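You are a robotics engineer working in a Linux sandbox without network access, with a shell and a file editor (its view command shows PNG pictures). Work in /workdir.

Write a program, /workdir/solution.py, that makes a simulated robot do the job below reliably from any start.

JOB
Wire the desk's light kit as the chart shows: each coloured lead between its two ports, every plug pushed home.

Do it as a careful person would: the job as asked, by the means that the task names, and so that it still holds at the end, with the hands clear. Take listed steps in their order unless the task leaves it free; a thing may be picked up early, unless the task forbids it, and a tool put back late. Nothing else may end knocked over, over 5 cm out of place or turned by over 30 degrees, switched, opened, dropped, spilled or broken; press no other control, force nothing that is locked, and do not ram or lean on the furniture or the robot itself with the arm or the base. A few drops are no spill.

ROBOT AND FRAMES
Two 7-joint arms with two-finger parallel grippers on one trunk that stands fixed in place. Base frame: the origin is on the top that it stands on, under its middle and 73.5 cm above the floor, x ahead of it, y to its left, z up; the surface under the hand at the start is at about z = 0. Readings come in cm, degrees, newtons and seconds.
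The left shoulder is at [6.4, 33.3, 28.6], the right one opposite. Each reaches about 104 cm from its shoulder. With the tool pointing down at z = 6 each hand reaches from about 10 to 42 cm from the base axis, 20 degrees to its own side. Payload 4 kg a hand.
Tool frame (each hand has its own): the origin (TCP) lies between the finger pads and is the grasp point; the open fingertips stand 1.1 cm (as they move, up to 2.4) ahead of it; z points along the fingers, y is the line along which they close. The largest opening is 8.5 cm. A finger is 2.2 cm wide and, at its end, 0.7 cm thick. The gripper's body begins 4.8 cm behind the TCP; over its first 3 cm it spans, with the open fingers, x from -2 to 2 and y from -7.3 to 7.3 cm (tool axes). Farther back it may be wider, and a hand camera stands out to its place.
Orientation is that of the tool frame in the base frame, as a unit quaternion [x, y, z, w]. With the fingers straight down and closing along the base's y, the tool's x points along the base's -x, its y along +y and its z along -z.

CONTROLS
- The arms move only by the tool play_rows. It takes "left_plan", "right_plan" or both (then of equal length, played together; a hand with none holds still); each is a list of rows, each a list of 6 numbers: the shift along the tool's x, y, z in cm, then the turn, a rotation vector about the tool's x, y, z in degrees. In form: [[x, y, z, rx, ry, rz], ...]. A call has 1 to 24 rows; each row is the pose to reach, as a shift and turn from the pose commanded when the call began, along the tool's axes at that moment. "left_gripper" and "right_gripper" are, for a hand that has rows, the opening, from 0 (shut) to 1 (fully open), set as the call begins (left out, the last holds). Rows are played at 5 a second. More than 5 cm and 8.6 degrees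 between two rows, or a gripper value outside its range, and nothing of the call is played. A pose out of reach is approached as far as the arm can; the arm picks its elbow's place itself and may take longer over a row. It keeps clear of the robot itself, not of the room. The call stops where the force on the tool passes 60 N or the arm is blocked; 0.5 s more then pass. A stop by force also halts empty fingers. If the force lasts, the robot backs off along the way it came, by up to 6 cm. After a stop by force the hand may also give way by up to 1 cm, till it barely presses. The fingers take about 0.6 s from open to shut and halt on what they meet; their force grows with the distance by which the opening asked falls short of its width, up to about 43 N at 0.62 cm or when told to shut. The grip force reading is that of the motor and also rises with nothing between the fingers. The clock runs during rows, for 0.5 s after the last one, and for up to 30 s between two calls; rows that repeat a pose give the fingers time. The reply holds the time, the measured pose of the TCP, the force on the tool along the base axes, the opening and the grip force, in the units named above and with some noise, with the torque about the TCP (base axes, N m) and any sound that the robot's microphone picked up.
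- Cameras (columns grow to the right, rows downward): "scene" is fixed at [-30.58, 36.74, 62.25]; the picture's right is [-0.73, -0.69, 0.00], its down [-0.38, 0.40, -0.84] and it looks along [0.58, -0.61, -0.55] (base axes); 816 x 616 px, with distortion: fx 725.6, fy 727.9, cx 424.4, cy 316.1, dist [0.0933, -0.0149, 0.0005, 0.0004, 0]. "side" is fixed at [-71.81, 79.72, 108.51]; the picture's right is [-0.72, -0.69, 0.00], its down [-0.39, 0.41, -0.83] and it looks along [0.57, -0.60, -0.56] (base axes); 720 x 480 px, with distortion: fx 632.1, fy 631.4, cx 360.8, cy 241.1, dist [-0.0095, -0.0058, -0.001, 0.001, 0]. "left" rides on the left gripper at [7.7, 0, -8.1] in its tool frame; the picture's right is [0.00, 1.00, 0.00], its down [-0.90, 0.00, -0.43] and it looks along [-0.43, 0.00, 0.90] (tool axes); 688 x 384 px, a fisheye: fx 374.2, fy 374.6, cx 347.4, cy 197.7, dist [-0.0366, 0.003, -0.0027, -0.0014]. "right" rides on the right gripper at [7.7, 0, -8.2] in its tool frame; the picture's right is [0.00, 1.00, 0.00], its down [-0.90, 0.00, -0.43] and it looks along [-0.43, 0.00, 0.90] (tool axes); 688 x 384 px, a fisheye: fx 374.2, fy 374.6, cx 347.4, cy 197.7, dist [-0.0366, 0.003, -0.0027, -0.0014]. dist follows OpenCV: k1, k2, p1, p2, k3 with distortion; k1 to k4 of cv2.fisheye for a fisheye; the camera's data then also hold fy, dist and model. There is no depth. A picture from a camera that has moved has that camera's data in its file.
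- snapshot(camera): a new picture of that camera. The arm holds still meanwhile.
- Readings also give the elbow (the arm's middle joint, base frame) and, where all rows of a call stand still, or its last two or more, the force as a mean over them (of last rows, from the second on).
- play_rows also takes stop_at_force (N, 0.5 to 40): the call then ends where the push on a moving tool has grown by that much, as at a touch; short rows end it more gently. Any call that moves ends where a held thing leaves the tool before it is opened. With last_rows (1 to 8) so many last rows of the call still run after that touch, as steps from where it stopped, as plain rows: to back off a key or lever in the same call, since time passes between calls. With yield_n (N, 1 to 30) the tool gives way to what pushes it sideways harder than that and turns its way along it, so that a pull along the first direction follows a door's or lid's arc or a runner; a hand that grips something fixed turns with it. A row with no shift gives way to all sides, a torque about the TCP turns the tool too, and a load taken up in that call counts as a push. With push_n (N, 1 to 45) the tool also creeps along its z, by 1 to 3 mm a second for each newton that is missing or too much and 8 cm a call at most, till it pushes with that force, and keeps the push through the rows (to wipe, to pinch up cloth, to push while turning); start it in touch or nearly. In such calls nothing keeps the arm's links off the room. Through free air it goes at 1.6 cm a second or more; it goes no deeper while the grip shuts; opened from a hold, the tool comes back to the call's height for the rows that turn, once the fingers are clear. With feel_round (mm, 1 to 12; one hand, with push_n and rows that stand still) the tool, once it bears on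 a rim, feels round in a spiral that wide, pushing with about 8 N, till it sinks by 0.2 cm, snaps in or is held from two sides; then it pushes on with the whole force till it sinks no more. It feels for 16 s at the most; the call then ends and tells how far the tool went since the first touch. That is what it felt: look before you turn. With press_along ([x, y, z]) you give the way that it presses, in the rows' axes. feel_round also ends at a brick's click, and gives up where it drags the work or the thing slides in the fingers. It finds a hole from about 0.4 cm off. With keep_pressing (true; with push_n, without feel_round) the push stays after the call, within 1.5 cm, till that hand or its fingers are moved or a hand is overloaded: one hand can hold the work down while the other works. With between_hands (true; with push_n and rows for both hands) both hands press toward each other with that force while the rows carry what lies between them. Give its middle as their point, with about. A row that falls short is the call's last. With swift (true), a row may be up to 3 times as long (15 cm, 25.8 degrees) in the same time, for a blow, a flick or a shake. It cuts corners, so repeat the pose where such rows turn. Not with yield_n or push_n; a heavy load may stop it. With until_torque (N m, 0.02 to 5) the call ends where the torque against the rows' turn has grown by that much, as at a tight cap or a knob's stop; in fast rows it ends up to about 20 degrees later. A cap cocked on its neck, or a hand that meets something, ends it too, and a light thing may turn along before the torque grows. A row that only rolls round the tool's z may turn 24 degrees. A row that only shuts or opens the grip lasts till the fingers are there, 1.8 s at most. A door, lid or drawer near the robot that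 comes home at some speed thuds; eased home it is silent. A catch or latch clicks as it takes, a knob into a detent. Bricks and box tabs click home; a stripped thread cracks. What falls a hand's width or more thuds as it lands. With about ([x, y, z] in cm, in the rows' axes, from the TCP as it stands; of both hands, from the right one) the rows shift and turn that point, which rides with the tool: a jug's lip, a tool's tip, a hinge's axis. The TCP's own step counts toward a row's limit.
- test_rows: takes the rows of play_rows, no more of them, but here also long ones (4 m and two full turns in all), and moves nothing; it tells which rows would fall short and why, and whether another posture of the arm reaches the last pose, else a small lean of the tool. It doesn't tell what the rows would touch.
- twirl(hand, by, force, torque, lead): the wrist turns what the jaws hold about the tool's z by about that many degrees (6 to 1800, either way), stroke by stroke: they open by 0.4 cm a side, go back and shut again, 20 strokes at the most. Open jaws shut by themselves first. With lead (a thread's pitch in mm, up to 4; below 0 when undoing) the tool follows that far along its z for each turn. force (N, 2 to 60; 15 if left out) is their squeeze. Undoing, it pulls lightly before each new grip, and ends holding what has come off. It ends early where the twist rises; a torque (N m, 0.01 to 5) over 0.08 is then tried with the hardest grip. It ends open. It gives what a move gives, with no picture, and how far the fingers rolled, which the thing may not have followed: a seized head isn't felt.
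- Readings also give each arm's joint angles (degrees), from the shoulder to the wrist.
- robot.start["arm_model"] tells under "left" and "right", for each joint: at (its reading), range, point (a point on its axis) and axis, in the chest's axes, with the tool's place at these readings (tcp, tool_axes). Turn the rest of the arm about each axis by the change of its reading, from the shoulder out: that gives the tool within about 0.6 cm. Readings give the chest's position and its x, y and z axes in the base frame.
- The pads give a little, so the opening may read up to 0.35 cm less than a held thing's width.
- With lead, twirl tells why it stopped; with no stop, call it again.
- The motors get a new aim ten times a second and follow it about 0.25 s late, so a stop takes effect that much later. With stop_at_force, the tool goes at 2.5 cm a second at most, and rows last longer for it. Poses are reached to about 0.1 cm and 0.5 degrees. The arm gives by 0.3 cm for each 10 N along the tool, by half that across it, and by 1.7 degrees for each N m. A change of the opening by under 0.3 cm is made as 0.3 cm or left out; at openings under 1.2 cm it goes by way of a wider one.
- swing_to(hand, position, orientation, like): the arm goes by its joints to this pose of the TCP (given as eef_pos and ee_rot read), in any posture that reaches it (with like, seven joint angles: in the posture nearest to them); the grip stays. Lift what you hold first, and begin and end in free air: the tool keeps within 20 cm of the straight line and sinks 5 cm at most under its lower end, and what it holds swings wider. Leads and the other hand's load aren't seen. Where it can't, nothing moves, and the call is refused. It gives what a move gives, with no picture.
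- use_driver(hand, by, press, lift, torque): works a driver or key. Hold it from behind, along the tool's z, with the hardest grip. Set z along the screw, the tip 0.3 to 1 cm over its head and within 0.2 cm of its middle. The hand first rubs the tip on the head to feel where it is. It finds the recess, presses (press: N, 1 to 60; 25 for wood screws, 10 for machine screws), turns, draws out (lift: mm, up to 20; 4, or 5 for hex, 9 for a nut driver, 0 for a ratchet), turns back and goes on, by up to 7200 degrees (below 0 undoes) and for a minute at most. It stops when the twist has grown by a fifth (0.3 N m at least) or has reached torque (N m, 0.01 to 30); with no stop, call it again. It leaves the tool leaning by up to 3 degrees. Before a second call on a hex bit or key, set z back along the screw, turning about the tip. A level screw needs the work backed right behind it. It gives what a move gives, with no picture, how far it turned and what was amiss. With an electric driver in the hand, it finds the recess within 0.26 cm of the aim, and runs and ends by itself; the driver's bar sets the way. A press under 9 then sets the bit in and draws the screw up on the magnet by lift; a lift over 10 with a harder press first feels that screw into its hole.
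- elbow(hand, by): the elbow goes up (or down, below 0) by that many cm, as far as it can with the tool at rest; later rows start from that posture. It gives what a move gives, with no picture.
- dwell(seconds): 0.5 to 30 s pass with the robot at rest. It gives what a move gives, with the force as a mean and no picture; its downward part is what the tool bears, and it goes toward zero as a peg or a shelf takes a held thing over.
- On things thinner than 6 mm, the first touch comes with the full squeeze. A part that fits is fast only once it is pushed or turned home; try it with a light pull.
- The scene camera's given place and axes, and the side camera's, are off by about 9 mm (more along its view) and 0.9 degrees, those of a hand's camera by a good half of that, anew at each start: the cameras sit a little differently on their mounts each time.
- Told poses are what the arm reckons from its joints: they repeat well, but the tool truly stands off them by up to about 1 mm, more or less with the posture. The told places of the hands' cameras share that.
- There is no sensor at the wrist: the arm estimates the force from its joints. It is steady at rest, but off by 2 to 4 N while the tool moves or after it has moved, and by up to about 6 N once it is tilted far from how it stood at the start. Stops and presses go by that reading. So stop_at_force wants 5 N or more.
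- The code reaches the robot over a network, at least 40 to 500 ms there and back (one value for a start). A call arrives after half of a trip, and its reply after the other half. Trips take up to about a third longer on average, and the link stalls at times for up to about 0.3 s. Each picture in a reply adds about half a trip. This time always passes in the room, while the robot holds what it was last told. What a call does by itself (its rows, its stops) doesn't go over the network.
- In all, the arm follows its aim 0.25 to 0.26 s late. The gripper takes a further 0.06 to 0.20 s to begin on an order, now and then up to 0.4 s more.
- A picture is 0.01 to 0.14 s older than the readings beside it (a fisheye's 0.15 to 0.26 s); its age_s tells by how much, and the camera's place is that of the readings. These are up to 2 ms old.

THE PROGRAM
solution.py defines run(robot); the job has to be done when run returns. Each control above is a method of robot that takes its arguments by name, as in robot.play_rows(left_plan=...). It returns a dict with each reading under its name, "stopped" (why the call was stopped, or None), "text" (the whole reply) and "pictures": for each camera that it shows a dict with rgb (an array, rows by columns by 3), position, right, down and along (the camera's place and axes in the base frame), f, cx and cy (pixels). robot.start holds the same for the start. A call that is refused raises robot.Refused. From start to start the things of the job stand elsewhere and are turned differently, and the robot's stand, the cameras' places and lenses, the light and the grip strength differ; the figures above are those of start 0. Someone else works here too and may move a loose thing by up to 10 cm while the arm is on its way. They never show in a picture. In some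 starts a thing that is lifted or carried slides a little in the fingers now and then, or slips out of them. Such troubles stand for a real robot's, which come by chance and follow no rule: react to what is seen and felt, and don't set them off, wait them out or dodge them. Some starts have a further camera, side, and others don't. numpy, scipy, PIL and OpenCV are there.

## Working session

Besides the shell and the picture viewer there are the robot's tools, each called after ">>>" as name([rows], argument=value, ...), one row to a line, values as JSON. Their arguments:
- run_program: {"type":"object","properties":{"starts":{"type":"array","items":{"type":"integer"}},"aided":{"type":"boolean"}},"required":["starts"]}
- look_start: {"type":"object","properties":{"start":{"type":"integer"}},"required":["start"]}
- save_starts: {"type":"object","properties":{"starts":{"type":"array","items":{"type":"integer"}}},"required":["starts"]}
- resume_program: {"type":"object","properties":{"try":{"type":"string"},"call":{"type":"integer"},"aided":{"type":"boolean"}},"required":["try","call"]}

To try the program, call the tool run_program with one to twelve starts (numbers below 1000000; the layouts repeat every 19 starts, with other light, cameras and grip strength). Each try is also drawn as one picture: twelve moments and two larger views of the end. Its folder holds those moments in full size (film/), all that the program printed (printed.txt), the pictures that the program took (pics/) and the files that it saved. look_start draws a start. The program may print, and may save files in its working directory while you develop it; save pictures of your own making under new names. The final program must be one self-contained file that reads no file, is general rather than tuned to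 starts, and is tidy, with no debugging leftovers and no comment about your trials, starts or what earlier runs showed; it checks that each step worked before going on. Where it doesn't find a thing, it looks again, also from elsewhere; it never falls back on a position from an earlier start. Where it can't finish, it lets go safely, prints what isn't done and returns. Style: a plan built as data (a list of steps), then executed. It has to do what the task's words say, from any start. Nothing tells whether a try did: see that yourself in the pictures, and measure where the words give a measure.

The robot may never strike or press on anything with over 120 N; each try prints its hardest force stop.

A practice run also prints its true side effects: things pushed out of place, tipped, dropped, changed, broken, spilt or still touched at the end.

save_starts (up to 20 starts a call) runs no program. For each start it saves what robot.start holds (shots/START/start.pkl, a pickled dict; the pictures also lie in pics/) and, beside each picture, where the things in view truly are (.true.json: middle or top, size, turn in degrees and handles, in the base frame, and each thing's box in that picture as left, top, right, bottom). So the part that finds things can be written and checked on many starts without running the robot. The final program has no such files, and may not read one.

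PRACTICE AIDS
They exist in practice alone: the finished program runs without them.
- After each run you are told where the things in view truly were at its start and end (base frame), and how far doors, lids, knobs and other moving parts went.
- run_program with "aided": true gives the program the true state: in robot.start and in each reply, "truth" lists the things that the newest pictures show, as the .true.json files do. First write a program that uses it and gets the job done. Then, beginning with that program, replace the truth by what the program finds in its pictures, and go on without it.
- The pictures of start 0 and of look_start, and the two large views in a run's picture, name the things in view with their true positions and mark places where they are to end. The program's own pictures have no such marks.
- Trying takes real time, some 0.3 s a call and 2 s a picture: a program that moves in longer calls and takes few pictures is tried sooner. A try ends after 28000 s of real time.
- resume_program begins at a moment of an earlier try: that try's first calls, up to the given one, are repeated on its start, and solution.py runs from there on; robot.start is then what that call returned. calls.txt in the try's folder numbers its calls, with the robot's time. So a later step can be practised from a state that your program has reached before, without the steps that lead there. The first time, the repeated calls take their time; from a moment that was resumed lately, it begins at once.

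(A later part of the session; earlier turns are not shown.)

```bash
cd /workdir && cp -r src old/src_043; cp solution.py old/solution_final_043.py; sed -n 1,420p solution.py
```

```text
"""Wires the desk light kit as its chart shows.

The hands' cameras find the board and are calibrated on its ports. Then, till all eight plugs are seen to be home, the
robot looks over the desk, lists the steps of one carry and does them: a plug is taken to its port and pushed in till
it clicks, or a lead that can't be taken as it lies is first laid elsewhere. Lengths are in cm, angles in degrees.
"""
from collections import Counter
from dataclasses import dataclass, field, replace
from functools import cache, cached_property
from itertools import product

import cv2
import numpy as np
from scipy import ndimage
from scipy.optimize import least_squares
from scipy.spatial.transform import Rotation as Rot

UP = np.array([0.0, 0.0, 1.0])


def unit(v):
    v = np.asarray(v, float)
    return v / np.maximum(np.linalg.norm(v, axis=-1, keepdims=True), 1e-9)


def bearing_of(v):
    return np.degrees(np.arctan2(v[1], v[0]))


def turn(yaw=0.0, pitch=0.0, roll=0.0):
    """Frame whose x points along yaw, nose raised by pitch, rolled about that x (degrees)."""
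    return Rot.from_euler("ZYX", [yaw, -pitch, roll], degrees=True).as_matrix()


def tool_down(yaw=0.0, lean=0.0, roll=0.0):
    """Tool axes with the fingers down, the camera facing along yaw, the tips leaning forward."""
    return turn(yaw, 0, roll) @ turn(0, lean) @ np.diag([-1.0, 1.0, -1.0])


# ---------------------------------------------------------------- the arms

HOVER = 9.0  # how far back from a grasp the hand stops to look

# Balls (x, y, z, radius) that wrap the hand and wrist, in the tool frame, and the mast, in the base frame.
HAND_BALLS = np.array([[0, 0, -1, 1.7], [0, 4.2, -6, 2.2], [0, -4.2, -6, 2.2], [0, 0, -10.5, 4.0],
                       [7.9, 0, -9.0, 2.4], [-6.5, 0, -11, 2.2], [6, 2.4, -17, 2.8], [6, -2.4, -17, 2.8],
                       [0, 0, -17, 4.0], [0, 0, -24, 4.0], [0, 0, -31, 4.8]])
MAST_BALLS = np.array([[0, 0, 3, 4.8], [0, 0, 7.5, 4.5], [4, 0, 10, 3.3], [-5, 0, 10, 4]]
                      + [[(12 - z) * 0.18, 0, z, 2.4] for z in range(15, 80, 5)] + [[-12, 0, 88, 9]])


def with_radius(points, radius):
    return np.concatenate([points, np.broadcast_to(radius, points.shape[:-1])[..., None]], -1)


def gaps(a, b):
    """Smallest gap between two batches of balls."""
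    d = np.linalg.norm(a[..., :, None, :3] - b[..., None, :, :3], axis=-1)
    return (d - a[..., :, None, 3] - b[..., None, :, 3]).min((-1, -2))


def hand_balls(p, R):
    """The balls round the hand for a batch of tool poses."""
    centres = p[:, None] + HAND_BALLS[:, :3] @ R.transpose(0, 2, 1)
    return with_radius(centres, HAND_BALLS[:, 3])


class Chain:
    """Kinematics of one arm, for batches of joint angles in degrees."""

    def __init__(self, start, side):
        model = start["arm_model"][side]
        origin, axes = np.array(start["chest position"]), np.array(start["chest axes"]).T
        self.at = np.array(model["at"])
        self.low, self.high = np.array(model["range"]).T
        self.points = np.array(model["point"]) @ axes.T + origin
        self.axes = unit(np.array(model["axis"]) @ axes.T)
        self.tcp = axes @ model["tcp"] + origin
        self.tool = axes @ np.array(model["tool_axes"]).T
        self.wrist = np.linalg.norm(self.tcp - self.points[5])
        self.skew = np.array([np.cross(np.eye(3), a) for a in self.axes])
        self.skew2 = self.skew @ self.skew

    def forward(self, q):
        """The tool's place and axes, and a point on each joint's axis with its direction."""
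        angle = np.radians(q - self.at)[:, :, None, None]
        steps = np.eye(3) + np.sin(angle) * self.skew + (1 - np.cos(angle)) * self.skew2
        R, shift = np.tile(np.eye(3), (len(q), 1, 1)), 0.0
        points, axes = np.empty((2, len(q), 7, 3))
        for i in range(7):
            points[:, i], axes[:, i] = R @ self.points[i] + shift, R @ self.axes[i]
            R = R @ steps[:, i]
            shift = points[:, i] - R @ self.points[i]
        return R @ self.tcp + shift, R @ self.tool, points, axes

    def solve(self, q, p, R, rounds):
        """Damped least squares towards the poses; joints near their ends are eased away from them."""
        for k in range(rounds + 1):
            here, facing, points, axes = self.forward(q)
            twist = Rot.from_matrix(R @ facing.transpose(0, 2, 1)).as_rotvec()
            error = np.c_[p - here, 20 * twist]
            if k == rounds:
                return q, np.linalg.norm(error, axis=1)
            Jt = np.concatenate([np.cross(axes, here[:, None] - points), 20 * axes], 2)
            J = Jt.transpose(0, 2, 1)
            ease = np.maximum(0, self.low + 20 - q) - np.maximum(0, q - self.high + 20)
            ease = np.radians(ease) * [0.4, 0.4, 0.4, 0, 0.4, 0.4, 0.4] * (k < rounds - 2)
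            rest = error[..., None] - J @ ease[..., None]
            step = (Jt @ np.linalg.solve(J @ Jt + 0.5 * np.eye(6), rest))[..., 0] + ease
            step /= np.maximum(1, np.abs(step).max(1) / 0.4)[:, None]
            q = np.clip(q + np.degrees(step), self.low, self.high)

    def balls(self, q):
        """Balls round the hand, the forearm and the upper arm with its column."""
        p, R, points, _ = self.forward(q)

        def line(i, j, ts):
            return points[:, None, i] + np.array(ts)[:, None] * (points[:, None, j] - points[:, None, i])

        forearm = with_radius(line(3, 5, [0.2, 0.4, 0.6, 0.8]), 4.4)
        upper = with_radius(line(1, 3, np.linspace(0, 1, 7)), [6, 5.5, 5, 4.5, 5, 5.5, 6])
        column = with_radius(line(0, 1, [-1, -0.5, 0, 0.5]), 4.8)
        return hand_balls(p, R), forearm, upper, column

    def strain(self, q, others):
        """How awkward the postures are (0 is easy, 100 and more impossible) among the other balls."""
        hand, forearm, upper, column = self.balls(q)
        room = np.minimum(gaps(np.concatenate([hand, forearm, upper], 1), others),
                          gaps(hand, np.concatenate([upper[:, :4], column], 1)))
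        spare = np.minimum(q - self.low, self.high - q) * [1, 1, 1, 3, 1, 1, 1]
        elbow = upper[:, -1, 2]
        return (np.maximum(0, 1 - spare / 25) ** 2).sum(1) * 12 + np.maximum(0, 4 - room) ** 2 * 0.8 \
            + np.maximum(0, 62 - elbow) ** 2 * 0.01 + np.maximum(0, 10 - q[:, 5]) * 0.1 \
            + 100 * ((room < 0.3) | (elbow < 32) | (spare.min(1) < 1.5))

    def seeds(self, p):
        """Elbow-up guesses for a tool near p: the elbow to either side, the wrist rolled either way."""
        bearing = bearing_of(p - self.points[0])
        sense = np.sign(self.axes[0, 2])
        return np.array([[sense * (bearing + side), 25, -sense * side * 1.2, 100, 0, 60, roll]
                         for side in (-60, -25, 25, 60) for roll in (-100, 0, 100)], float)

    def postures(self, paths, others, now):
        """For paths of poses: the easiest joint angles to start each with, coming from now, and its strain."""
        p, R = (np.array([[pose[part] for pose in path] for path in paths]) for part in (0, 1))
        q = np.array([np.vstack([self.seeds(start), now]) for start in p[:, 0]])
        count = q.shape[1]
        p, R, q = np.repeat(p, count, 0), np.repeat(R, count, 0), q.reshape(-1, 7)
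        strains = []
        for k in range(p.shape[1]):
            q, miss = self.solve(q, p[:, k], R[:, k], 10 if k else 30)
            first = first if k else q
            strains.append(self.strain(q, others) + 100 * (miss > 0.1))
        strain = (np.max(strains, 0) + np.mean(strains, 0) + 0.015 * abs(first - now).max(1)).reshape(-1, count)
        return first.reshape(-1, count, 7)[np.arange(len(paths)), strain.argmin(1)], strain.min(1)


class Hand:
    """One arm of the robot: keeps its last readings and the pose that it was told to hold."""

    def __init__(self, robot, side):
        self.robot, self.side, self.chain = robot, side, Chain(robot.start, side)
        self.outward = 1 if side == "left" else -1
        self.mount, self.mat_colours, self.board, self.clicked = np.zeros(6), np.zeros((0, 3)), None, False
        self.note(robot.start)
        self.aim = self.pose
        self.base = self.chain.points[0] * [1, 1, 0]
        self.rest = self.base + [20, 22 * self.outward, 36], tool_down(180)
        self.rest_joints = self.chain.postures([[self.rest]], MAST_BALLS, self.joints)[0][0]
        self.rest_balls = np.vstack([balls[0] for balls in self.chain.balls(self.rest_joints[None])]) + [0, 0, 0, 1.2]
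        self.obstacles = MAST_BALLS

    def note(self, reply):
        """Keeps this arm's readings from a reply, and whether a plug was heard to click."""
        read = {k[len(self.side) + 1:]: v for k, v in reply.items() if k.startswith(self.side + "_")}
        self.pose = np.array(read["eef_pos"], float), Rot.from_quat(read["ee_rot"]).as_matrix()
        self.joints = np.array(read["joint angles"], float)
        self.width, self.force = read["width"], np.array(read["ft_force"], float)
        self.clicked = self.clicked or "snap" in str(reply.get("heard"))
        self.reply = reply

    def ease(self, p, R):
        """A quick test of a batch of poses: how many centimetres they are from being out of reach or in the way."""
        span = np.linalg.norm(p - R[..., 2] * self.chain.wrist - self.chain.points[1], axis=-1)
        return np.minimum.reduce([span - 25.2, 72.8 - span, gaps(hand_balls(p, R), self.obstacles) - 0.3])

    def ease_from_above(self, p, R):
        """The same for grasps, with the poses from which the hand looks at them."""
        return np.minimum(self.ease(p, R), self.ease(p - HOVER * R[:, :, 2], R))

    def look(self):
        reply = self.robot.snapshot(camera=self.side)
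        view = View(reply["pictures"][self.side], self.pose, self.width, self.mount, self.mat_colours)
        self.mat_colours = view.mat_colours
        return view

    def row(self, p, R):
        """A pose as a shift and turn from the pose last commanded."""
        at, facing = self.aim
        return np.r_[facing.T @ (p - at), Rot.from_matrix(facing.T @ R).as_rotvec(degrees=True)].tolist()

    def play(self, poses, grip=None, **options):
        """Plays up to 24 poses as rows. True if nothing stopped them."""
        options[self.side + "_plan"] = [self.row(*pose) for pose in poses]
        if grip is not None:
            options[self.side + "_gripper"] = float(np.clip(grip / 8.5, 0, 1))
        self.note(self.robot.play_rows(**options))
        whole = not self.reply["stopped"] and "out of reach" not in self.reply["text"]
        self.aim = poses[-1] if whole else self.pose
        return whole

    def move(self, *corners, step=4.0, settle=1, grip=None, **options):
        """Goes in straight lines through the corner poses. True if it arrived."""
        poses = spread([self.aim, *corners], step, 8.0)
        poses += poses[-1:] * settle
        return all(self.play(poses[i:i + 24], grip, **options) for i in range(0, len(poses), 24))

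    def grip(self, opening):
        self.play([self.aim] * 3, opening)

    def raised(self, p, height):
        """A point that is lower than the height, lifted to it and drawn in so that it stays in reach."""
        inward = (self.base + [24, 0, 0] - p) * max(0.0, 1 - 57 / np.linalg.norm((p - self.base)[:2]))
        return p if p[2] > height - 0.5 else np.r_[(p + inward)[:2], height]

    def glide(self, p):
        """Goes straight to a point without turning, if the arm can. True if it arrived."""
        pose = p, self.aim[1]
        return np.allclose(p, self.aim[0]) or (self.can_follow(pose) and self.move(pose))

    def can_follow(self, *corners):
        """Asks the robot whether the arm can go through the corner poses, in rows as short as one call allows."""
        ways = (spread([self.aim, *corners], size, size) for size in (8, 11, 15, 20, 30, 60, 180))
        poses = next(way for way in ways if len(way) <= 24)
        answer = self.robot.test_rows(**{self.side + "_plan": [self.row(*pose) for pose in poses]})
        return "fall short" not in answer["text"]

    def swing_is_clear(self, start, end):
        """Whether the hand stays over the things on the desk, and before its charts, between two postures."""
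        x, _, z, radius = self.chain.balls(np.linspace(start, end, 25))[0].reshape(-1, 4).T
        return np.all(z - radius > np.where(x + radius > (self.board.x + 10.5 if self.board else 38), 29, 9.5))

    def travel(self, p, R, like=None):
        """Goes through free air to a pose, in an easy posture or the one given. True if it arrived."""
        if like is None:
            (like,), (strain,) = self.chain.postures([[(p, R)]], self.obstacles, self.joints)
            if strain >= 100:
                return False
        for height in (0, 22, 30, 38):
            ends = np.array([self.raised(self.aim[0], height), self.raised(p, height)])
            q, miss = self.chain.solve(np.array([self.joints, like]), ends, np.array([self.aim[1], R]), 12)
            if miss.max() < 0.3 and self.swing_is_clear(*q) and self.glide(ends[0]) and self.swing(ends[1], R, q[1]):
                return self.glide(p)
        return self.can_follow((p, R)) and self.move((p, R))

    def swing(self, p, R, like):
        """Goes to a pose by the joints, in the posture nearest to the one given. True if it arrived."""
        try:
            self.note(self.robot.swing_to(hand=self.side, position=p.tolist(), like=like.tolist(),
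                                          orientation=Rot.from_matrix(R).as_quat().tolist()))
        except self.robot.Refused:
            return False
        arrived = np.linalg.norm(self.pose[0] - p) < 0.5
        self.aim = (p, R) if arrived else self.pose
        return arrived


def spread(corners, step, angle):
    """Poses along straight lines through the corners, at most step cm and angle degrees apart."""
    poses = []
    for (p0, R0), (p1, R1) in zip(corners, corners[1:]):
        twist = Rot.from_matrix(R0.T @ R1).as_rotvec(degrees=True)
        n = int(max(np.linalg.norm(np.subtract(p1, p0)) / step, np.linalg.norm(twist) / angle)) + 1
        poses += [(p0 + np.subtract(p1, p0) * t, R0 @ Rot.from_rotvec(twist * t, degrees=True).as_matrix())
                  for t in np.arange(1, n + 1) / n]
    return poses


# ---------------------------------------------------------------- pictures

CAMERA_PLACE, CAMERA_AXES = [7.7, 0, -8.15], np.array([[0, 1, 0], [-0.9, 0, -0.43], [-0.43, 0, 0.9]]).T


def fingertip(width):
    """How far the fingertips stand ahead of the TCP at this opening."""
    return np.sqrt(5.75 ** 2 - (width / 2 - 0.57) ** 2) - 3.32


def finger_boxes(width):
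    """Low and high corners of boxes round the finger on the tool's +y side, from its pad to the gripper's body."""
    side, tip = width / 2, fingertip(width)
    return np.array([[[-1.1, side, tip - 3.8], [1.1, side + 0.8, tip]],
                     [[-0.8, side + 0.7, tip - 4.6], [0.8, side + 1.5, tip - 0.9]],
                     [[-1.95, side + 0.1, -7.5], [1.95, side + 1.4, tip - 3.85]],
                     [[-1.35, side + 0.1, -7.5], [1.35, side + 3.2, tip - 4.5]],
                     [[-1.35, 1.0, -7.5], [1.35, side * 0.6 + 4.6, tip - 5.6]],
                     [[-2.0, 1.0, -12.0], [2.0, 7.3, -4.8]]])


def corners(low, high):
    return np.array([[x, y, z] for x in (low[0], high[0]) for y in (low[1], high[1]) for z in (low[2], high[2])])


def fill(image, pixels, value):
    """Paints the convex hull of the pixel positions."""
    hull = cv2.convexHull(np.clip(np.round(pixels * 16), -1e5, 1e5).astype(np.int32))
    cv2.fillConvexPoly(image, hull, value, shift=4)


class View:
    """A hand camera's picture, with the tool's pose, the camera's mount error and the colours seen on the mat."""

    def __init__(self, picture, tool, width, mount, mat_colours):
        self.picture, self.tool, self.width = picture, tool, width
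        self.rgb = picture["rgb"].astype(np.float32)
        told = np.array([picture["right"], picture["down"], picture["along"]], float).T
        self.told = np.array(picture["position"], float), Rot.from_matrix(told).as_matrix()
        self.focal = np.array([picture["f"], picture["fy"]])
        self.middle = np.array([picture["cx"], picture["cy"]])
        self.remount(mount)
        mat = grid(np.zeros(3), [1, 0, 0], np.arange(12, 26), [0, 1, 0], np.arange(-40, 10))
        self.mat_colours = np.vstack([mat_colours, self.at(self.rgb, mat)[self.at(self.open_sight, mat) > 0.99]])

    def remount(self, mount):
        p, R = self.told
        self.p, self.R = p + R @ mount[:3], R @ Rot.from_rotvec(mount[3:], degrees=True).as_matrix()

    def pixels(self, points):
        """Where points of the room show through the fisheye lens."""
        q = (np.asarray(points, float) - self.p) @ self.R
        r = np.maximum(np.hypot(q[..., 0], q[..., 1]), 1e-9)
        angle = np.minimum(np.arctan2(r, q[..., 2]), 1.3)
        stretch = np.polyval([*self.picture["dist"][::-1], 1.0], angle * angle)
        return self.middle + self.focal * q[..., :2] * (angle * stretch / r)[..., None]

    def at(self, image, points, outside=0.0):
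        """Values of an image of this picture's size at a 2-d array of points in the room."""
        return cv2.remap(image, self.pixels(points).astype(np.float32), None, cv2.INTER_LINEAR,
                         borderMode=cv2.BORDER_CONSTANT, borderValue=(outside,) * 3)

    @cached_property
    def open_sight(self):
        """1 where the gripper does not hide the room."""
        image = np.ones(self.rgb.shape[:2], np.float32)
        for low, high in finger_boxes(self.width):
            for mirror in ([1, 1, 1], [1, -1, 1]):
                points = corners(np.maximum(low, [-9, 0, -7]), high) * mirror
                fill(image, self.pixels(self.tool[0] + points @ self.tool[1].T), 0.0)
        return cv2.erode(image, np.ones((3, 3)))

    @cached_property
    def shades(self):
        """For each pixel, how much it looks like each kind of plastic, judged against the green mat."""
        rgb = cv2.GaussianBlur(self.rgb, (0, 0), 0.6)
        rgb = rgb / np.median(self.mat_colours, 0)
        mat = (rgb.max(2) < 1.07 * rgb.min(2)) & (rgb.min(2) > 0.4)
        r, g, b = (rgb / (np.median(rgb[mat], 0) if mat.any() else 1)).astype(np.float32).transpose(2, 0, 1)
        found = {"red": (r - g) / (r + g + 0.16) / 0.3,
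                 "yellow": np.minimum((g - b) / (g + b + 0.16) / 0.2, (r - b) / (r + b + 0.16) / 0.26),
                 "blue": np.minimum((b - r) / (b + r + 0.16) / 0.28, (b - g) / (b + g + 0.16) / 0.2)}
        found = {name: np.clip(image * 1.7 - 0.7, 0, 1) for name, image in found.items()}
        found["yellow"] *= 1 - found["red"]
        found["coloured"] = np.maximum.reduce(list(found.values()))
        plain = 1 - cv2.dilate(found["coloured"], np.ones((3, 3)))
        around = cv2.morphologyEx(cv2.GaussianBlur(np.minimum(g, 1.1), (0, 0), 2), cv2.MORPH_CLOSE, np.ones((41, 41)))
        found["dark"] = np.clip((0.82 - np.maximum.reduce([r, g, b]) / (around + 0.01)) / 0.3, 0, 1) * plain
        grey = cv2.GaussianBlur(((r + b) / 2 - g) / (g + 0.03), (0, 0), 0.8)
        found["black"] = np.clip(grey / 0.07 - 0.15, 0, 1) * plain
        return found


def grid(origin, row_axis, rows, column_axis, columns):
    """Points of a plane: origin + rows along one axis + columns along another."""
    return origin + np.multiply.outer(rows, row_axis)[:, None] + np.multiply.outer(columns, column_axis)[None]


def peak(score):
    """Row, column (between cells) and height of the highest point of a score map."""
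    i, j = np.unravel_index(np.argmax(score), score.shape)
    if not (0 < i < score.shape[0] - 1 and 0 < j < score.shape[1] - 1):
        return float(i), float(j), -1.0

    def vertex(a, b, c):
        return 0.5 * (a - c) / min(a - 2 * b + c, -1e-9)

    return i + vertex(*score[i - 1:i + 2, j]), j + vertex(*score[i, j - 1:j + 2]), float(score[i, j])


# ---------------------------------------------------------------- the kit's board

# Each port's place along the board (to the left of DIMMER A) and how it looks.
PORTS = {"PAD": (27.0, "slot"), "POWER USB": (18.25, "framed slot"), "POWER 12 V": (12.25, "ring"),
         "DIMMER IN": (4.5, "hole"), "DIMMER A": (0.0, "hole"), "DIMMER B": (-4.5, "hole"),
         "SPOT": (-11.0, "hole"), "STRIP": (-17.15, "hole")}
PORT_HEIGHT = 3.7


@dataclass
class Board:
    """The board's frame: the origin on the table under DIMMER A, x into the ports, y to the left."""
    x: float
    y: float
    yaw: float

    @cached_property
    def axes(self):
        return turn(self.yaw)

    def world(self, points):
        return np.asarray(points, float) @ self.axes.T + [self.x, self.y, 0]

    def local(self, points):
        return (np.asarray(points, float) - [self.x, self.y, 0]) @ self.axes

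    def port(self, name):
        return self.world([0, PORTS[name][0], PORT_HEIGHT])


@cache
def port_template(look, cell, blur):
```

```bash
cd /workdir && sed -n 420,880p solution.py
```

```text
def port_template(look, cell, blur):
    """How a port looks from the front: a dark hole on a light face, or a light rim on a dark one."""
    half = 1.05 if "slot" in look else 0.7
    z, y = np.meshgrid(*[np.arange(-round(h / cell), round(h / cell) + 1) * cell for h in (0.62, half)],
                       indexing="ij")
    outside = np.maximum(abs(y) - 0.66, abs(z) - 0.3) if "slot" in look else np.hypot(y, z) - 0.34
    shade = np.exp(-((outside - 0.06) / 0.06) ** 2) if look in ("ring", "framed slot") \
        else np.clip(outside / cell + 0.5, 0, 1)
    return cv2.GaussianBlur(shade.astype(np.float32), (0, 0), blur / cell)


def port_scores(view, look, centre, along, reach, cell):
    """How well a port of this look matches at each cell within reach (up, along) of a point on the port faces."""
    template = port_template(look, cell, round(0.0022 * np.linalg.norm(centre - view.p) + 0.01, 2))
    halves = np.array(template.shape) // 2 + np.round(np.divide(reach, cell))
    rows, columns = [np.arange(-n, n + 1) * cell for n in halves]
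    patch = view.at(view.rgb.mean(2), grid(centre, UP, rows, along, columns))
    return np.nan_to_num(cv2.matchTemplate(patch, template, cv2.TM_CCOEFF_NORMED), posinf=0, neginf=0)


def find_board(view):
    """The board's rough frame, from the row of ports that matches best anywhere in front of the robot."""
    cell, best = 0.08, (0.45, None)
    for x in np.arange(view.p[0] + 6, view.p[0] + 26, 0.5):
        centre = np.array([x, view.p[1], PORT_HEIGHT])
        scores = {look: cv2.dilate(port_scores(view, look, centre, [0, 1, 0], (1.8, 56), cell), np.ones((7, 9)))
                  for look in {look for _, look in PORTS.values()}}
        total = np.mean([np.roll(scores[look], -round(y / cell), 1) for y, look in PORTS.values()], 0)
        i, j = np.unravel_index(np.argmax(total), total.shape)
        if total[i, j] > best[0]:
            best = total[i, j], centre + cell * np.array([0, j - total.shape[1] // 2, i - total.shape[0] // 2])
    return None if best[1] is None else Board(best[1][0], best[1][1], 0.0)


def sight_ports(view, board, reach):
    """The ports that are seen within reach of where they should be: places on the board, and pixels."""
    cell, places, pixels = 0.04, [], []
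    for name, (y, look) in PORTS.items():
        scores = port_scores(view, look, board.port(name), board.axes[:, 1], (reach, reach), cell)
        i, j, score = peak(scores)
        middle = len(scores) // 2
        seen = board.world([0, y + cell * (j - middle), PORT_HEIGHT + cell * (i - middle)])
        if score > 0.7 and view.at(view.open_sight, seen[None, None]) > 0.99:
            places.append([0, y, PORT_HEIGHT])
            pixels.append(view.pixels(seen))
    return np.reshape(places, (-1, 3)), np.reshape(pixels, (-1, 2))


def adjust(views, owners, board):
    """Fits the ports in the views, which were taken by hand 0 or 1 as owners tells.

    Unknown are the board's frame, each camera's mount error, and how far each arm stands off its told poses, on the
    whole and at each view. Gives for each hand the mount error and the board's frame, or None if it fits badly.
    """
    likely = np.r_[10, 10, 5, np.tile([0.45] * 6 + [0.06] * 2, 2), [0.03] * 3 * len(views)]

    def fitted(x, k):
        own = x[3 + 8 * k:11 + 8 * k]
        return own[:6], Board(board.x + x[0] + own[6], board.y + x[1] + own[7], board.yaw + x[2])

    def misses(x):
        for view, k, shift, (places, pixels) in zip(views, owners, x[19:].reshape(-1, 3), sightings):
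            mount, frame = fitted(x, k)
            view.remount(mount)
            yield view.pixels(frame.world(places) + shift) - pixels

    def softened(x):
        miss = np.vstack(list(misses(x))).ravel() / 0.5
        return np.r_[miss / (1 + (miss / 2) ** 2) ** 0.25, x / likely]

    x = np.zeros(len(likely))
    for reach in (2.0, 1.0, 0.4):
        sightings = []
        for view, k in zip(views, owners):
            view.remount(fitted(x, k)[0])
            sightings.append(sight_ports(view, fitted(x, k)[1], reach))
        x = least_squares(softened, x, x_scale=likely, ftol=1e-4).x
    off = [np.linalg.norm(miss, axis=1) for miss in misses(x)]
    good = [[(miss < 1.2).sum() for miss, owner in zip(off, owners) if owner == k] for k in (0, 1)]
    return [fitted(x, k) if sum(good[k]) >= 12 and np.count_nonzero(good[k]) >= 3 else None for k in (0, 1)]


# ---------------------------------------------------------------- plugs and cords

CORD_LENGTH = 21
SEATED = 1.48  # from a port's face to the middle of a plug that is home
TIP = 2.4  # from a plug's middle to the end of its metal tip, and to the end of its boot


def half_body(colour):
    """Half the length, width and height of a plug's body; the black lead has flat USB plugs."""
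    return np.array([1.3, 0.85, 0.6] if colour == "black" else [1.4, 0.7, 0.7])


@cache
def plug_parts(colour):
    """Corner points of a plug's body, boot and metal tip, and of the room in which its cord may leave."""
    def ring(x, radius):
        return [[x, radius * np.cos(a), radius * np.sin(a)] for a in np.arange(12) * np.pi / 6]

    if colour == "black":
        low, high, tip = [-1.33, -0.8, -0.6], [1.28, 0.8, 0.6], corners([1.2, -0.6, -0.22], [2.27, 0.6, 0.22])
    else:
        low, high, tip = [-1.37, -0.7, -0.68], [1.46, 0.7, 0.68], np.array(ring(1.46, 0.27) + ring(TIP, 0.27))
    core = corners(np.add(low, 0.28), np.subtract(high, 0.28))
    rounding = unit(np.indices((3, 3, 3)).reshape(3, -1).T - 1)
    return ((core[:, None] + 0.28 * rounding).reshape(-1, 3), np.array(ring(-1.35, 0.46) + ring(-TIP, 0.27)),
            tip, np.array(ring(-2.3, 0.5) + ring(-4.0, 1.2)))


@dataclass(eq=False)
class Plug:
    """A plug's middle and axes (x towards its tip), the port that it sits in, if any, and whether it is home there."""
    colour: str
    centre: np.ndarray
    axes: np.ndarray
    port: str = None
    quality: float = 1.0
    home: bool = False

    @property
    def yaw(self):
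        return bearing_of(self.axes[:, 0])

    def world(self, points):
        return self.centre + np.asarray(points, float) @ self.axes.T

    def moved(self, change):
        """The plug shifted along and turned about (degrees) its own axes."""
        return replace(self, centre=self.world(change[:3]),
                       axes=self.axes @ Rot.from_rotvec(change[3:], degrees=True).as_matrix())


def lying_plug(colour, point, yaw):
    return Plug(colour, np.array([point[0], point[1], half_body(colour)[2]]), turn(yaw))


def seated_plug(board, colour, port):
    return Plug(colour, board.port(port) - SEATED * board.axes[:, 0], board.axes, port)


@dataclass
class Lead:
    """A lead's two plugs (none if not found), its cord's points from the first one on, and how plainly each shows."""
    colour: str
    plugs: list = field(default_factory=list)
    cord: np.ndarray = field(default_factory=lambda: np.zeros((0, 3)))
    plain: np.ndarray = None

    def line(self, step):
        """Points at even steps from one plug's middle to the other's."""
        return resample(np.vstack([self.plugs[0].centre, self.cord, self.plugs[1].centre]), step)


def edge_shade(colour):
    """The shade in which cords and edges show best: thin or blurred black is dark rather than grey."""
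    return "dark" if colour == "black" else colour


def evidence(view, board, shade, points):
    """How much the points look like the shade, and how much that counts: not where other things cover them."""
    layers = np.dstack([view.shades[shade], view.shades["coloured"], view.open_sight])
    seen, coloured, open_sight = np.moveaxis(view.at(layers, points), 2, 0)
    weight = open_sight * np.clip(1 - coloured + seen, 0, 1)
    eye, ray = board.local(view.p), (points - view.p) @ board.axes
    for height, edge in ((0, -0.7), (1.8, -0.7), (6.1, -0.1)):
        crossing = eye + ray * (height - eye[2]) / np.minimum(ray[..., 2:], -1e-3)
        weight *= (crossing[..., 0] < edge) | (abs(crossing[..., 1] - 3) > 30)
    return seen, weight


class Patch:
    """A view's surroundings of a plug, on a plane that is square to the line of sight."""
    CELL, CELLS, FINER = 0.06, 132, 3

    def __init__(self, view, board, plug, shade):
        self.eye, self.range = view.p, np.linalg.norm(plug.centre - view.p)
        along = unit(plug.centre - view.p)
        right = unit(np.cross(view.R[:, 1], along))
        self.axes = np.array([right, np.cross(along, right), along]).T
        ticks = (np.arange(self.CELLS) - (self.CELLS - 1) / 2) * self.CELL
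        points = grid(plug.centre, self.axes[:, 1], ticks, right, ticks)
        self.seen, self.weight = evidence(view, board, shade, points)
        self.dark = view.at(view.shades["dark"], points)

    def draw(self, plug, parts):
        """What some of the plug's parts cover, numbered as in plug_parts."""
        size = self.CELLS * self.FINER
        image = np.zeros((size, size), np.float32)
        for part in parts:
            q = (plug.world(plug_parts(plug.colour)[part]) - self.eye) @ self.axes
            fill(image, q[:, :2] / q[:, 2:] * self.range * self.FINER / self.CELL + (size - 1) / 2, 1.0)
        image = cv2.resize(image, (self.CELLS,) * 2, interpolation=cv2.INTER_AREA)
        return cv2.GaussianBlur(image, (0, 0), 0.7 + self.range / 60)

    def outline(self, plug):
        """Where the plug's colour should show: a USB tip looks black too, a pin hides what is behind it."""
        if plug.colour == "black":
            return self.draw(plug, (0, 1, 2))
        pin_shows = (self.eye - plug.centre) @ plug.axes[:, 0] > 1.5
        return self.draw(plug, (0, 1)) * (1 - self.draw(plug, (2,)) if pin_shows else 1)

    def focus(self, plug):
        """The weights, narrowed to the plug and a rim round it."""
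        return self.weight * cv2.dilate(self.outline(plug), np.ones((19, 19))) * (1 - self.draw(plug, (3,)))


def fit_plug(views, board, plug, freedom, rounds=8, shade=None):
    """Moves the plug till its outline fits the views; freedom is the likely error of each of its six coordinates."""
    patches = [Patch(view, board, plug, shade or plug.colour) for view in views]
    patches = [patch for patch in patches if patch.focus(plug).sum() > 200]
    if not patches:
        return replace(plug, quality=0.0)
    free, change = np.flatnonzero(freedom), np.zeros(6)
    steps, stiffness = np.diag([0.06, 0.06, 0.08, 3, 3, 3])[free], np.diag(4.0 / np.array(freedom)[free] ** 2)
    for _ in range(rounds):
        normal, pull = stiffness.copy(), -stiffness @ change[free]
        for patch in patches:
            weight = patch.focus(plug.moved(change)).ravel() * min(1.0, (20 / patch.range) ** 2)
            miss = (patch.seen - patch.outline(plug.moved(change))).ravel()
            ahead, behind = (np.array([patch.outline(plug.moved(change + sign * step)).ravel() for step in steps])
                             for sign in (1, -1))
            slopes = (ahead - behind) / (2 * steps.sum(1))[:, None]
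            normal += slopes * weight @ slopes.T
            pull += slopes * weight @ miss
        step = np.linalg.solve(normal, pull)
        change[free] += 1.5 * step
        if np.all(abs(step) < 0.15 * steps.sum(1)):
            break
    plug = plug.moved(change)
    return replace(plug, quality=fit_quality(patches, plug))


def fit_quality(patches, plug):
    """How well the plug's outline agrees with the pictures, up to 1; less where it is mostly hidden."""
    wrong = area = dark = body = shown = 0.0
    for patch in patches:
        weight, outline = patch.focus(plug), patch.outline(plug)
        wrong, area = wrong + (weight * (patch.seen - outline) ** 2).sum(), area + (weight * outline).sum()
        weight = weight * patch.draw(plug, (0,))
        dark, body = dark + (weight * patch.dark).sum(), body + weight.sum()
        shown = max(shown, (patch.weight * outline).sum() / (outline.sum() + 1))
    quality = (1 - wrong / (area + 1)) * min(1.0, 0.4 + shown)
    return quality * (min(1.0, 4 * dark / (body + 1)) if plug.colour == "black" else 1)


def standing_out(views, board, colour, port):
    """The plug that fits the views best at a port, and how far it is from home. Blur makes yellow look longer."""
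    home, sliding = seated_plug(board, colour, port), [0.5, 0.05, 0, 0, 0, 1]
    plug, edges = (fit_plug(views, board, home, sliding, shade=shade) for shade in (colour, edge_shade(colour)))
    short = (home.centre - edges.centre) @ board.axes[:, 0] - 0.08 * (colour == "yellow")
    return replace(plug, centre=edges.centre), short


def may_be_propped(plug, leads):
    """Whether another lead, or the far end of its own, crosses the plug or the stretch of cord next to it."""
    own = leads[plug.colour].line(0.4)[::1 if leads[plug.colour].plugs[0] is plug else -1]
    others = [lead.line(0.4) for lead in leads.values() if lead.plugs and lead.colour != plug.colour]
    return np.linalg.norm(own[:30, None, :2] - np.vstack([own[40:], *others])[:, :2], axis=2).min() < 1.8


def tilted(views, board, plug):
    """The loose plug with one end raised, if the views agree that it lies so, as when its cord rests on another."""
    fit = fit_plug(views, board, plug, [0.4, 0.4, 0.5, 0, 15, 8], 14)
    pitch = np.degrees(np.arcsin(fit.axes[2, 0]))
    if abs(pitch) < 5 or fit.quality < 0.8:
        return plug
    pitch -= np.sign(pitch) * max(0.0, 5 - (abs(pitch) - 5) / 3)
    return replace(plug, centre=plug.centre + UP * 1.1 * abs(np.sin(np.radians(pitch))), axes=turn(plug.yaw, pitch))


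@cache
def plug_template(colour, yaw, cell):
    """Weights that add up what a plug covers, seen from above, and take off a rim round it."""
    ticks = np.arange(-round(3.3 / cell), round(3.3 / cell) + 1) * cell
    x, y, _ = (grid(np.zeros(3), [1, 0, 0], ticks, [0, 1, 0], ticks) @ turn(yaw)).transpose(2, 0, 1)
    outside = np.minimum(np.maximum(abs(x) - 1.3, abs(y) - half_body(colour)[1]),
                         np.maximum(abs(x + 1.8) - 0.6, abs(y) - 0.33))
    if colour == "black":
        outside = np.minimum(outside, np.maximum(abs(x - 1.8) - 0.6, abs(y) - 0.6))
    inside, rim = outside < -0.03, (outside > 0.35) & (outside < 0.8) & (x > -TIP)
    return (inside / inside.sum() - rim / rim.sum()).astype(np.float32) / 2


def spot_plugs(views, board, colour, low, high, count):
    """Likely places of loose plugs between two corners of the table, the likeliest first."""
    cell, yaws = 0.15, range(-180, 180, 15)
    points = grid(0.8 * UP, [1, 0, 0], np.arange(low[0], high[0], cell), [0, 1, 0], np.arange(low[1], high[1], cell))
    seen, weight = np.array([evidence(view, board, colour, points) for view in views]).transpose(1, 0, 2, 3)
    weight *= np.array([(np.linalg.norm(points - view.p, axis=2) / 40) ** -3 for view in views]) * 10
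    signed = ((2 * seen - 1) * weight).sum(0) / (weight.sum(0) + 0.2)
    scores = np.array([cv2.filter2D(signed, -1, plug_template(colour, yaw, cell)) for yaw in yaws])
    found = []
    while len(found) < count and scores.max() > 0.45:
        k, i, j = np.unravel_index(np.argmax(scores), scores.shape)
        found.append(replace(lying_plug(colour, points[i, j], yaws[k]), quality=scores[k, i, j]))
        blank = np.arange(k - 7, k + 8) % len(yaws) if colour == "black" else slice(None)
        scores[blank, max(i - 13, 0):i + 14, max(j - 13, 0):j + 14] = 0
    return found


def follow_cord(views, board, plug, far_plug, bends, rises):
    """Follows the cord from the plug's boot in steps of 1 cm. Gives its points, how plainly each shows, and a mark."""
    shade = edge_shade(plug.colour)
    bends, rises = [a.ravel() for a in np.meshgrid(np.radians(np.union1d(bends, np.negative(bends))),
                                                   np.union1d(rises, np.negative(rises)))]
    paths, heading = plug.world([np.outer(np.linspace(TIP, -TIP, 7), [1, 0, 0])]), np.radians([plug.yaw + 180])
    gain, plain = np.zeros(1), np.ones((1, 1))
    for left in range(CORD_LENGTH - 1, -1, -1):
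        parent = np.repeat(np.arange(len(paths)), len(bends))
        bend, rise = np.tile(bends, len(paths)), np.tile(rises, len(paths))
        heading, start = heading[parent] + bend, paths[parent, -1]
        end = start + unit(np.c_[np.cos(heading), np.sin(heading), rise])
        end[:, 2] = np.maximum(end[:, 2], 0.22)
        probes = np.stack([(start + end) / 2, end], 1)
        seen, weight = np.array([evidence(view, board, shade, probes) for view in views]).transpose(1, 0, 2, 3)
        look = (((seen * weight).sum(0) + 0.1) / (weight.sum(0) + 0.2)).mean(1)
        look *= np.linalg.norm(paths[parent, :-1, :2] - end[:, None, :2], axis=2).min(1) > 0.85
        gain = gain[parent] + look - np.minimum(1.2 * bend ** 2, 0.6 * abs(bend)) \
            - 0.3 * abs(rise) * (end[:, 2] > 0.22) - 0.02 * end[:, 2]
        rank = gain.copy()
        if far_plug is not None:
            rank -= 1.5 * np.maximum(0, np.linalg.norm(end - far_plug.world([-TIP, 0, 0]), axis=1) - left - 0.7)
        order = np.argsort(-rank)[:3000]
        _, first = np.unique(np.round(np.c_[end * 4, heading * 5][order]) @ [1e9, 1e6, 1e3, 1], return_index=True)
        keep = order[np.sort(first)[:150]]
        paths = np.concatenate([paths[parent[keep]], end[keep, None]], 1)
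        heading, gain, plain = heading[keep], gain[keep], np.c_[plain[parent[keep]], look[keep]]
    return paths[0, -CORD_LENGTH - 1:], plain[0], gain[0] / CORD_LENGTH


def trace_cord(views, board, plug, far_plug=None):
    """Follows the cord as a smooth curve or, if it gets lost that way, with kinks and also from its other end."""
    points, plain, mark = follow_cord(views, board, plug, far_plug, (0, 8, 16, 24), (0, 0.2, 0.4))
    traces, kinks = [(points, plain, mark + 0.03)], ((0, 8, 18, 32, 50, 75, 105), (0, 0.35, 0.9))
    if (plain < 0.65).sum() > 2:
        traces.append(follow_cord(views, board, plug, far_plug, *kinks))
        if far_plug is not None:
            points, plain, mark = follow_cord(views, board, far_plug, plug, *kinks)
            if np.linalg.norm(points[-1] - plug.world([-TIP, 0, 0])) < 1.5:
                traces.append((points[::-1], plain[::-1], mark))
    return max(traces, key=lambda trace: trace[2])


def cord_offset(view, board, colour, point, across):
    """How far the cord lies to the side of a point. None if it is not close by."""
    offsets = np.arange(-1.2, 1.21, 0.05)
    points = grid(point, across, offsets, unit(np.cross(across, UP)), np.linspace(-0.8, 0.8, 9))
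    seen, weight = evidence(view, board, edge_shade(colour), points)
    profile = ndimage.gaussian_filter1d((seen * weight).sum(1) / (weight.sum(1) + 1), 3)
    k = np.argmax(profile - 0.15 * abs(offsets))
    return offsets[k] if profile[k] > 0.35 and abs(offsets[k]) < 0.9 else None


def loose_plugs(views, board, colour, seated):
    """The plugs of this colour that are sure to lie on the desk and those that are doubtful, the likeliest first.

    A sure one has a plain cord. Doubtful ones count only in many views, and away from the line that borders the mat.
    """
    rated = []
    for guess in spot_plugs(views, board, colour, (-1, board.y - 48), (board.x + 3, board.y + 50), 8):
        if all(np.linalg.norm((guess.centre - plug.centre)[:2]) > 1.0 for plug in seated):
            plug = fit_plug(views, board, guess, [1, 1, 0, 0, 0, 20], 5)
            mark = trace_cord(views, board, plug)[2] if plug.quality > 0.72 else 0
            rated.append((plug.quality + mark / 2, mark, plug))
    rated.sort(key=lambda entry: -entry[0])
    sure = [plug for rating, mark, plug in rated if rating > 1.155 and mark > 0.48]
    return sure, [plug for rating, _, plug in rated if rating > 0.9 and plug not in sure and len(views) > 2
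                  and on_mat(board, plug.centre) and board.local(plug.centre)[1] < 28]


def joined(views, board, first, others):
    """The lead from the first plug to the likeliest of the others that its cord runs to, or None."""
    for second in others:
        if 1.3 < np.linalg.norm(second.centre - first.centre) < CORD_LENGTH + 2 * TIP + 2:
            cord, plain, mark = trace_cord(views, board, first, second)
            if second.port or (mark > 0.53 and np.linalg.norm(cord[-1] - second.world([-TIP, 0, 0])) < 3):
                return Lead(first.colour, [first, second], cord, plain)
    return None


def find_lead(views, board, colour, seated):
    """Looks for the lead's loose plugs and its cord; seated lists its plugs that sit in their ports."""
    sure, doubtful = loose_plugs(views, board, colour, seated) if len(seated) < 2 else ([], [])
    plugs = seated + sure or doubtful
    if not plugs:
        return Lead(colour)
    if lead := joined(views, board, plugs[0], plugs[1:]):
        return lead
    # The second plug does not stand out by itself, so it is sought where the cord ends.
    cord, plain, _ = trace_cord(views, board, plugs[0])
    heading = unit((cord[-1] - cord[-3]) * [1, 1, 0])
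    guess = lying_plug(colour, cord[-1] + (TIP + 0.5) * heading, bearing_of(heading))
    second = fit_plug(views, board, guess, [0.7, 0.4, 0, 0, 0, 10])
    if second.quality <= 0.7 and (lead := joined(views, board, plugs[0], doubtful)):
        return lead
    return Lead(colour, [plugs[0], second], cord, plain)


def interruption(views, line, k):
    """How much a cord's own colour is missing round this point of its line; near views count most.

    Brightness tells more than hue here, since hue bleeds across a thin black cord.
    """
    across = unit(np.cross(np.gradient(line, axis=0), UP))
    points, near = line + np.multiply.outer(np.linspace(-0.15, 0.15, 5), across), slice(max(k - 5, 0), k + 6)
    total = 0.0
    for view in views:
        colours = cv2.cvtColor(view.at(view.rgb, points), cv2.COLOR_RGB2YCrCb) * [1, 0.3, 0.3]
        shown = view.at(view.open_sight, points)[2] > 0.99
        if shown[near].all():
            miss = np.linalg.norm(colours[:, near] - np.median(colours[2, shown], 0), axis=2).min(0)
            total += miss.max() * (35 / np.linalg.norm(line[k] - view.p)) ** 4
    return total


def lies_under(views, lead, other):
    """Whether the other lead covers this one's cord somewhere."""
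    mine, theirs = lead.line(0.15), other.line(0.15)
    apart = np.linalg.norm(mine[:, None, :2] - theirs[None, :, :2], axis=2)
    i, j = np.unravel_index(np.argmin(apart), apart.shape)
    if apart[i, j] > 0.25 or abs(mine[i, 2] - theirs[j, 2]) > 1:
        return apart[i, j] <= 0.25 and mine[i, 2] < theirs[j, 2]
    return interruption(views, mine, i) > interruption(views, theirs, j)


def resample(line, step):
    """Points at even steps along a line of points."""
    length = np.r_[0, np.cumsum(np.linalg.norm(np.diff(line, axis=0), axis=1))]
    at = np.linspace(0, length[-1], int(length[-1] / step) + 2)
    return np.stack([np.interp(at, length, column) for column in line.T], 1)


# ---------------------------------------------------------------- choosing what to do next

WIRING = {"black": ("PAD", "POWER USB"), "red": ("POWER 12 V", "DIMMER IN"),
          "yellow": ("DIMMER A", "SPOT"), "blue": ("DIMMER B", "STRIP")}
CONNECTIONS = [(colour, port) for colour, ports in WIRING.items() for port in ports]
FEET = np.array([[0, 0, 0], [6, 33, 0], [6, -33, 0]])  # where the robot's mast and arms stand on the desk
CARRY_HEIGHT = 6.3
LEANS = (0, 4, -4, 7, -7, 10, -10, 14, -14, 17, -17, 20, -20)  # of the hand towards the tip of a plug that it takes


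@dataclass
class Carry:
    """One thing picked up and set down: a plug taken to a port or, without a port, a lead laid elsewhere."""
    plug: Plug
    grasp: tuple
    opening: float
    goal: tuple
    cost: float
    hand: Hand
    lift: float
    port: str = None
    roll: float = 0.0
    long_way: bool = False
    cord_point: np.ndarray = None
    posture: np.ndarray = None
    release: float = 0.0

    def resembles(self, other):
```

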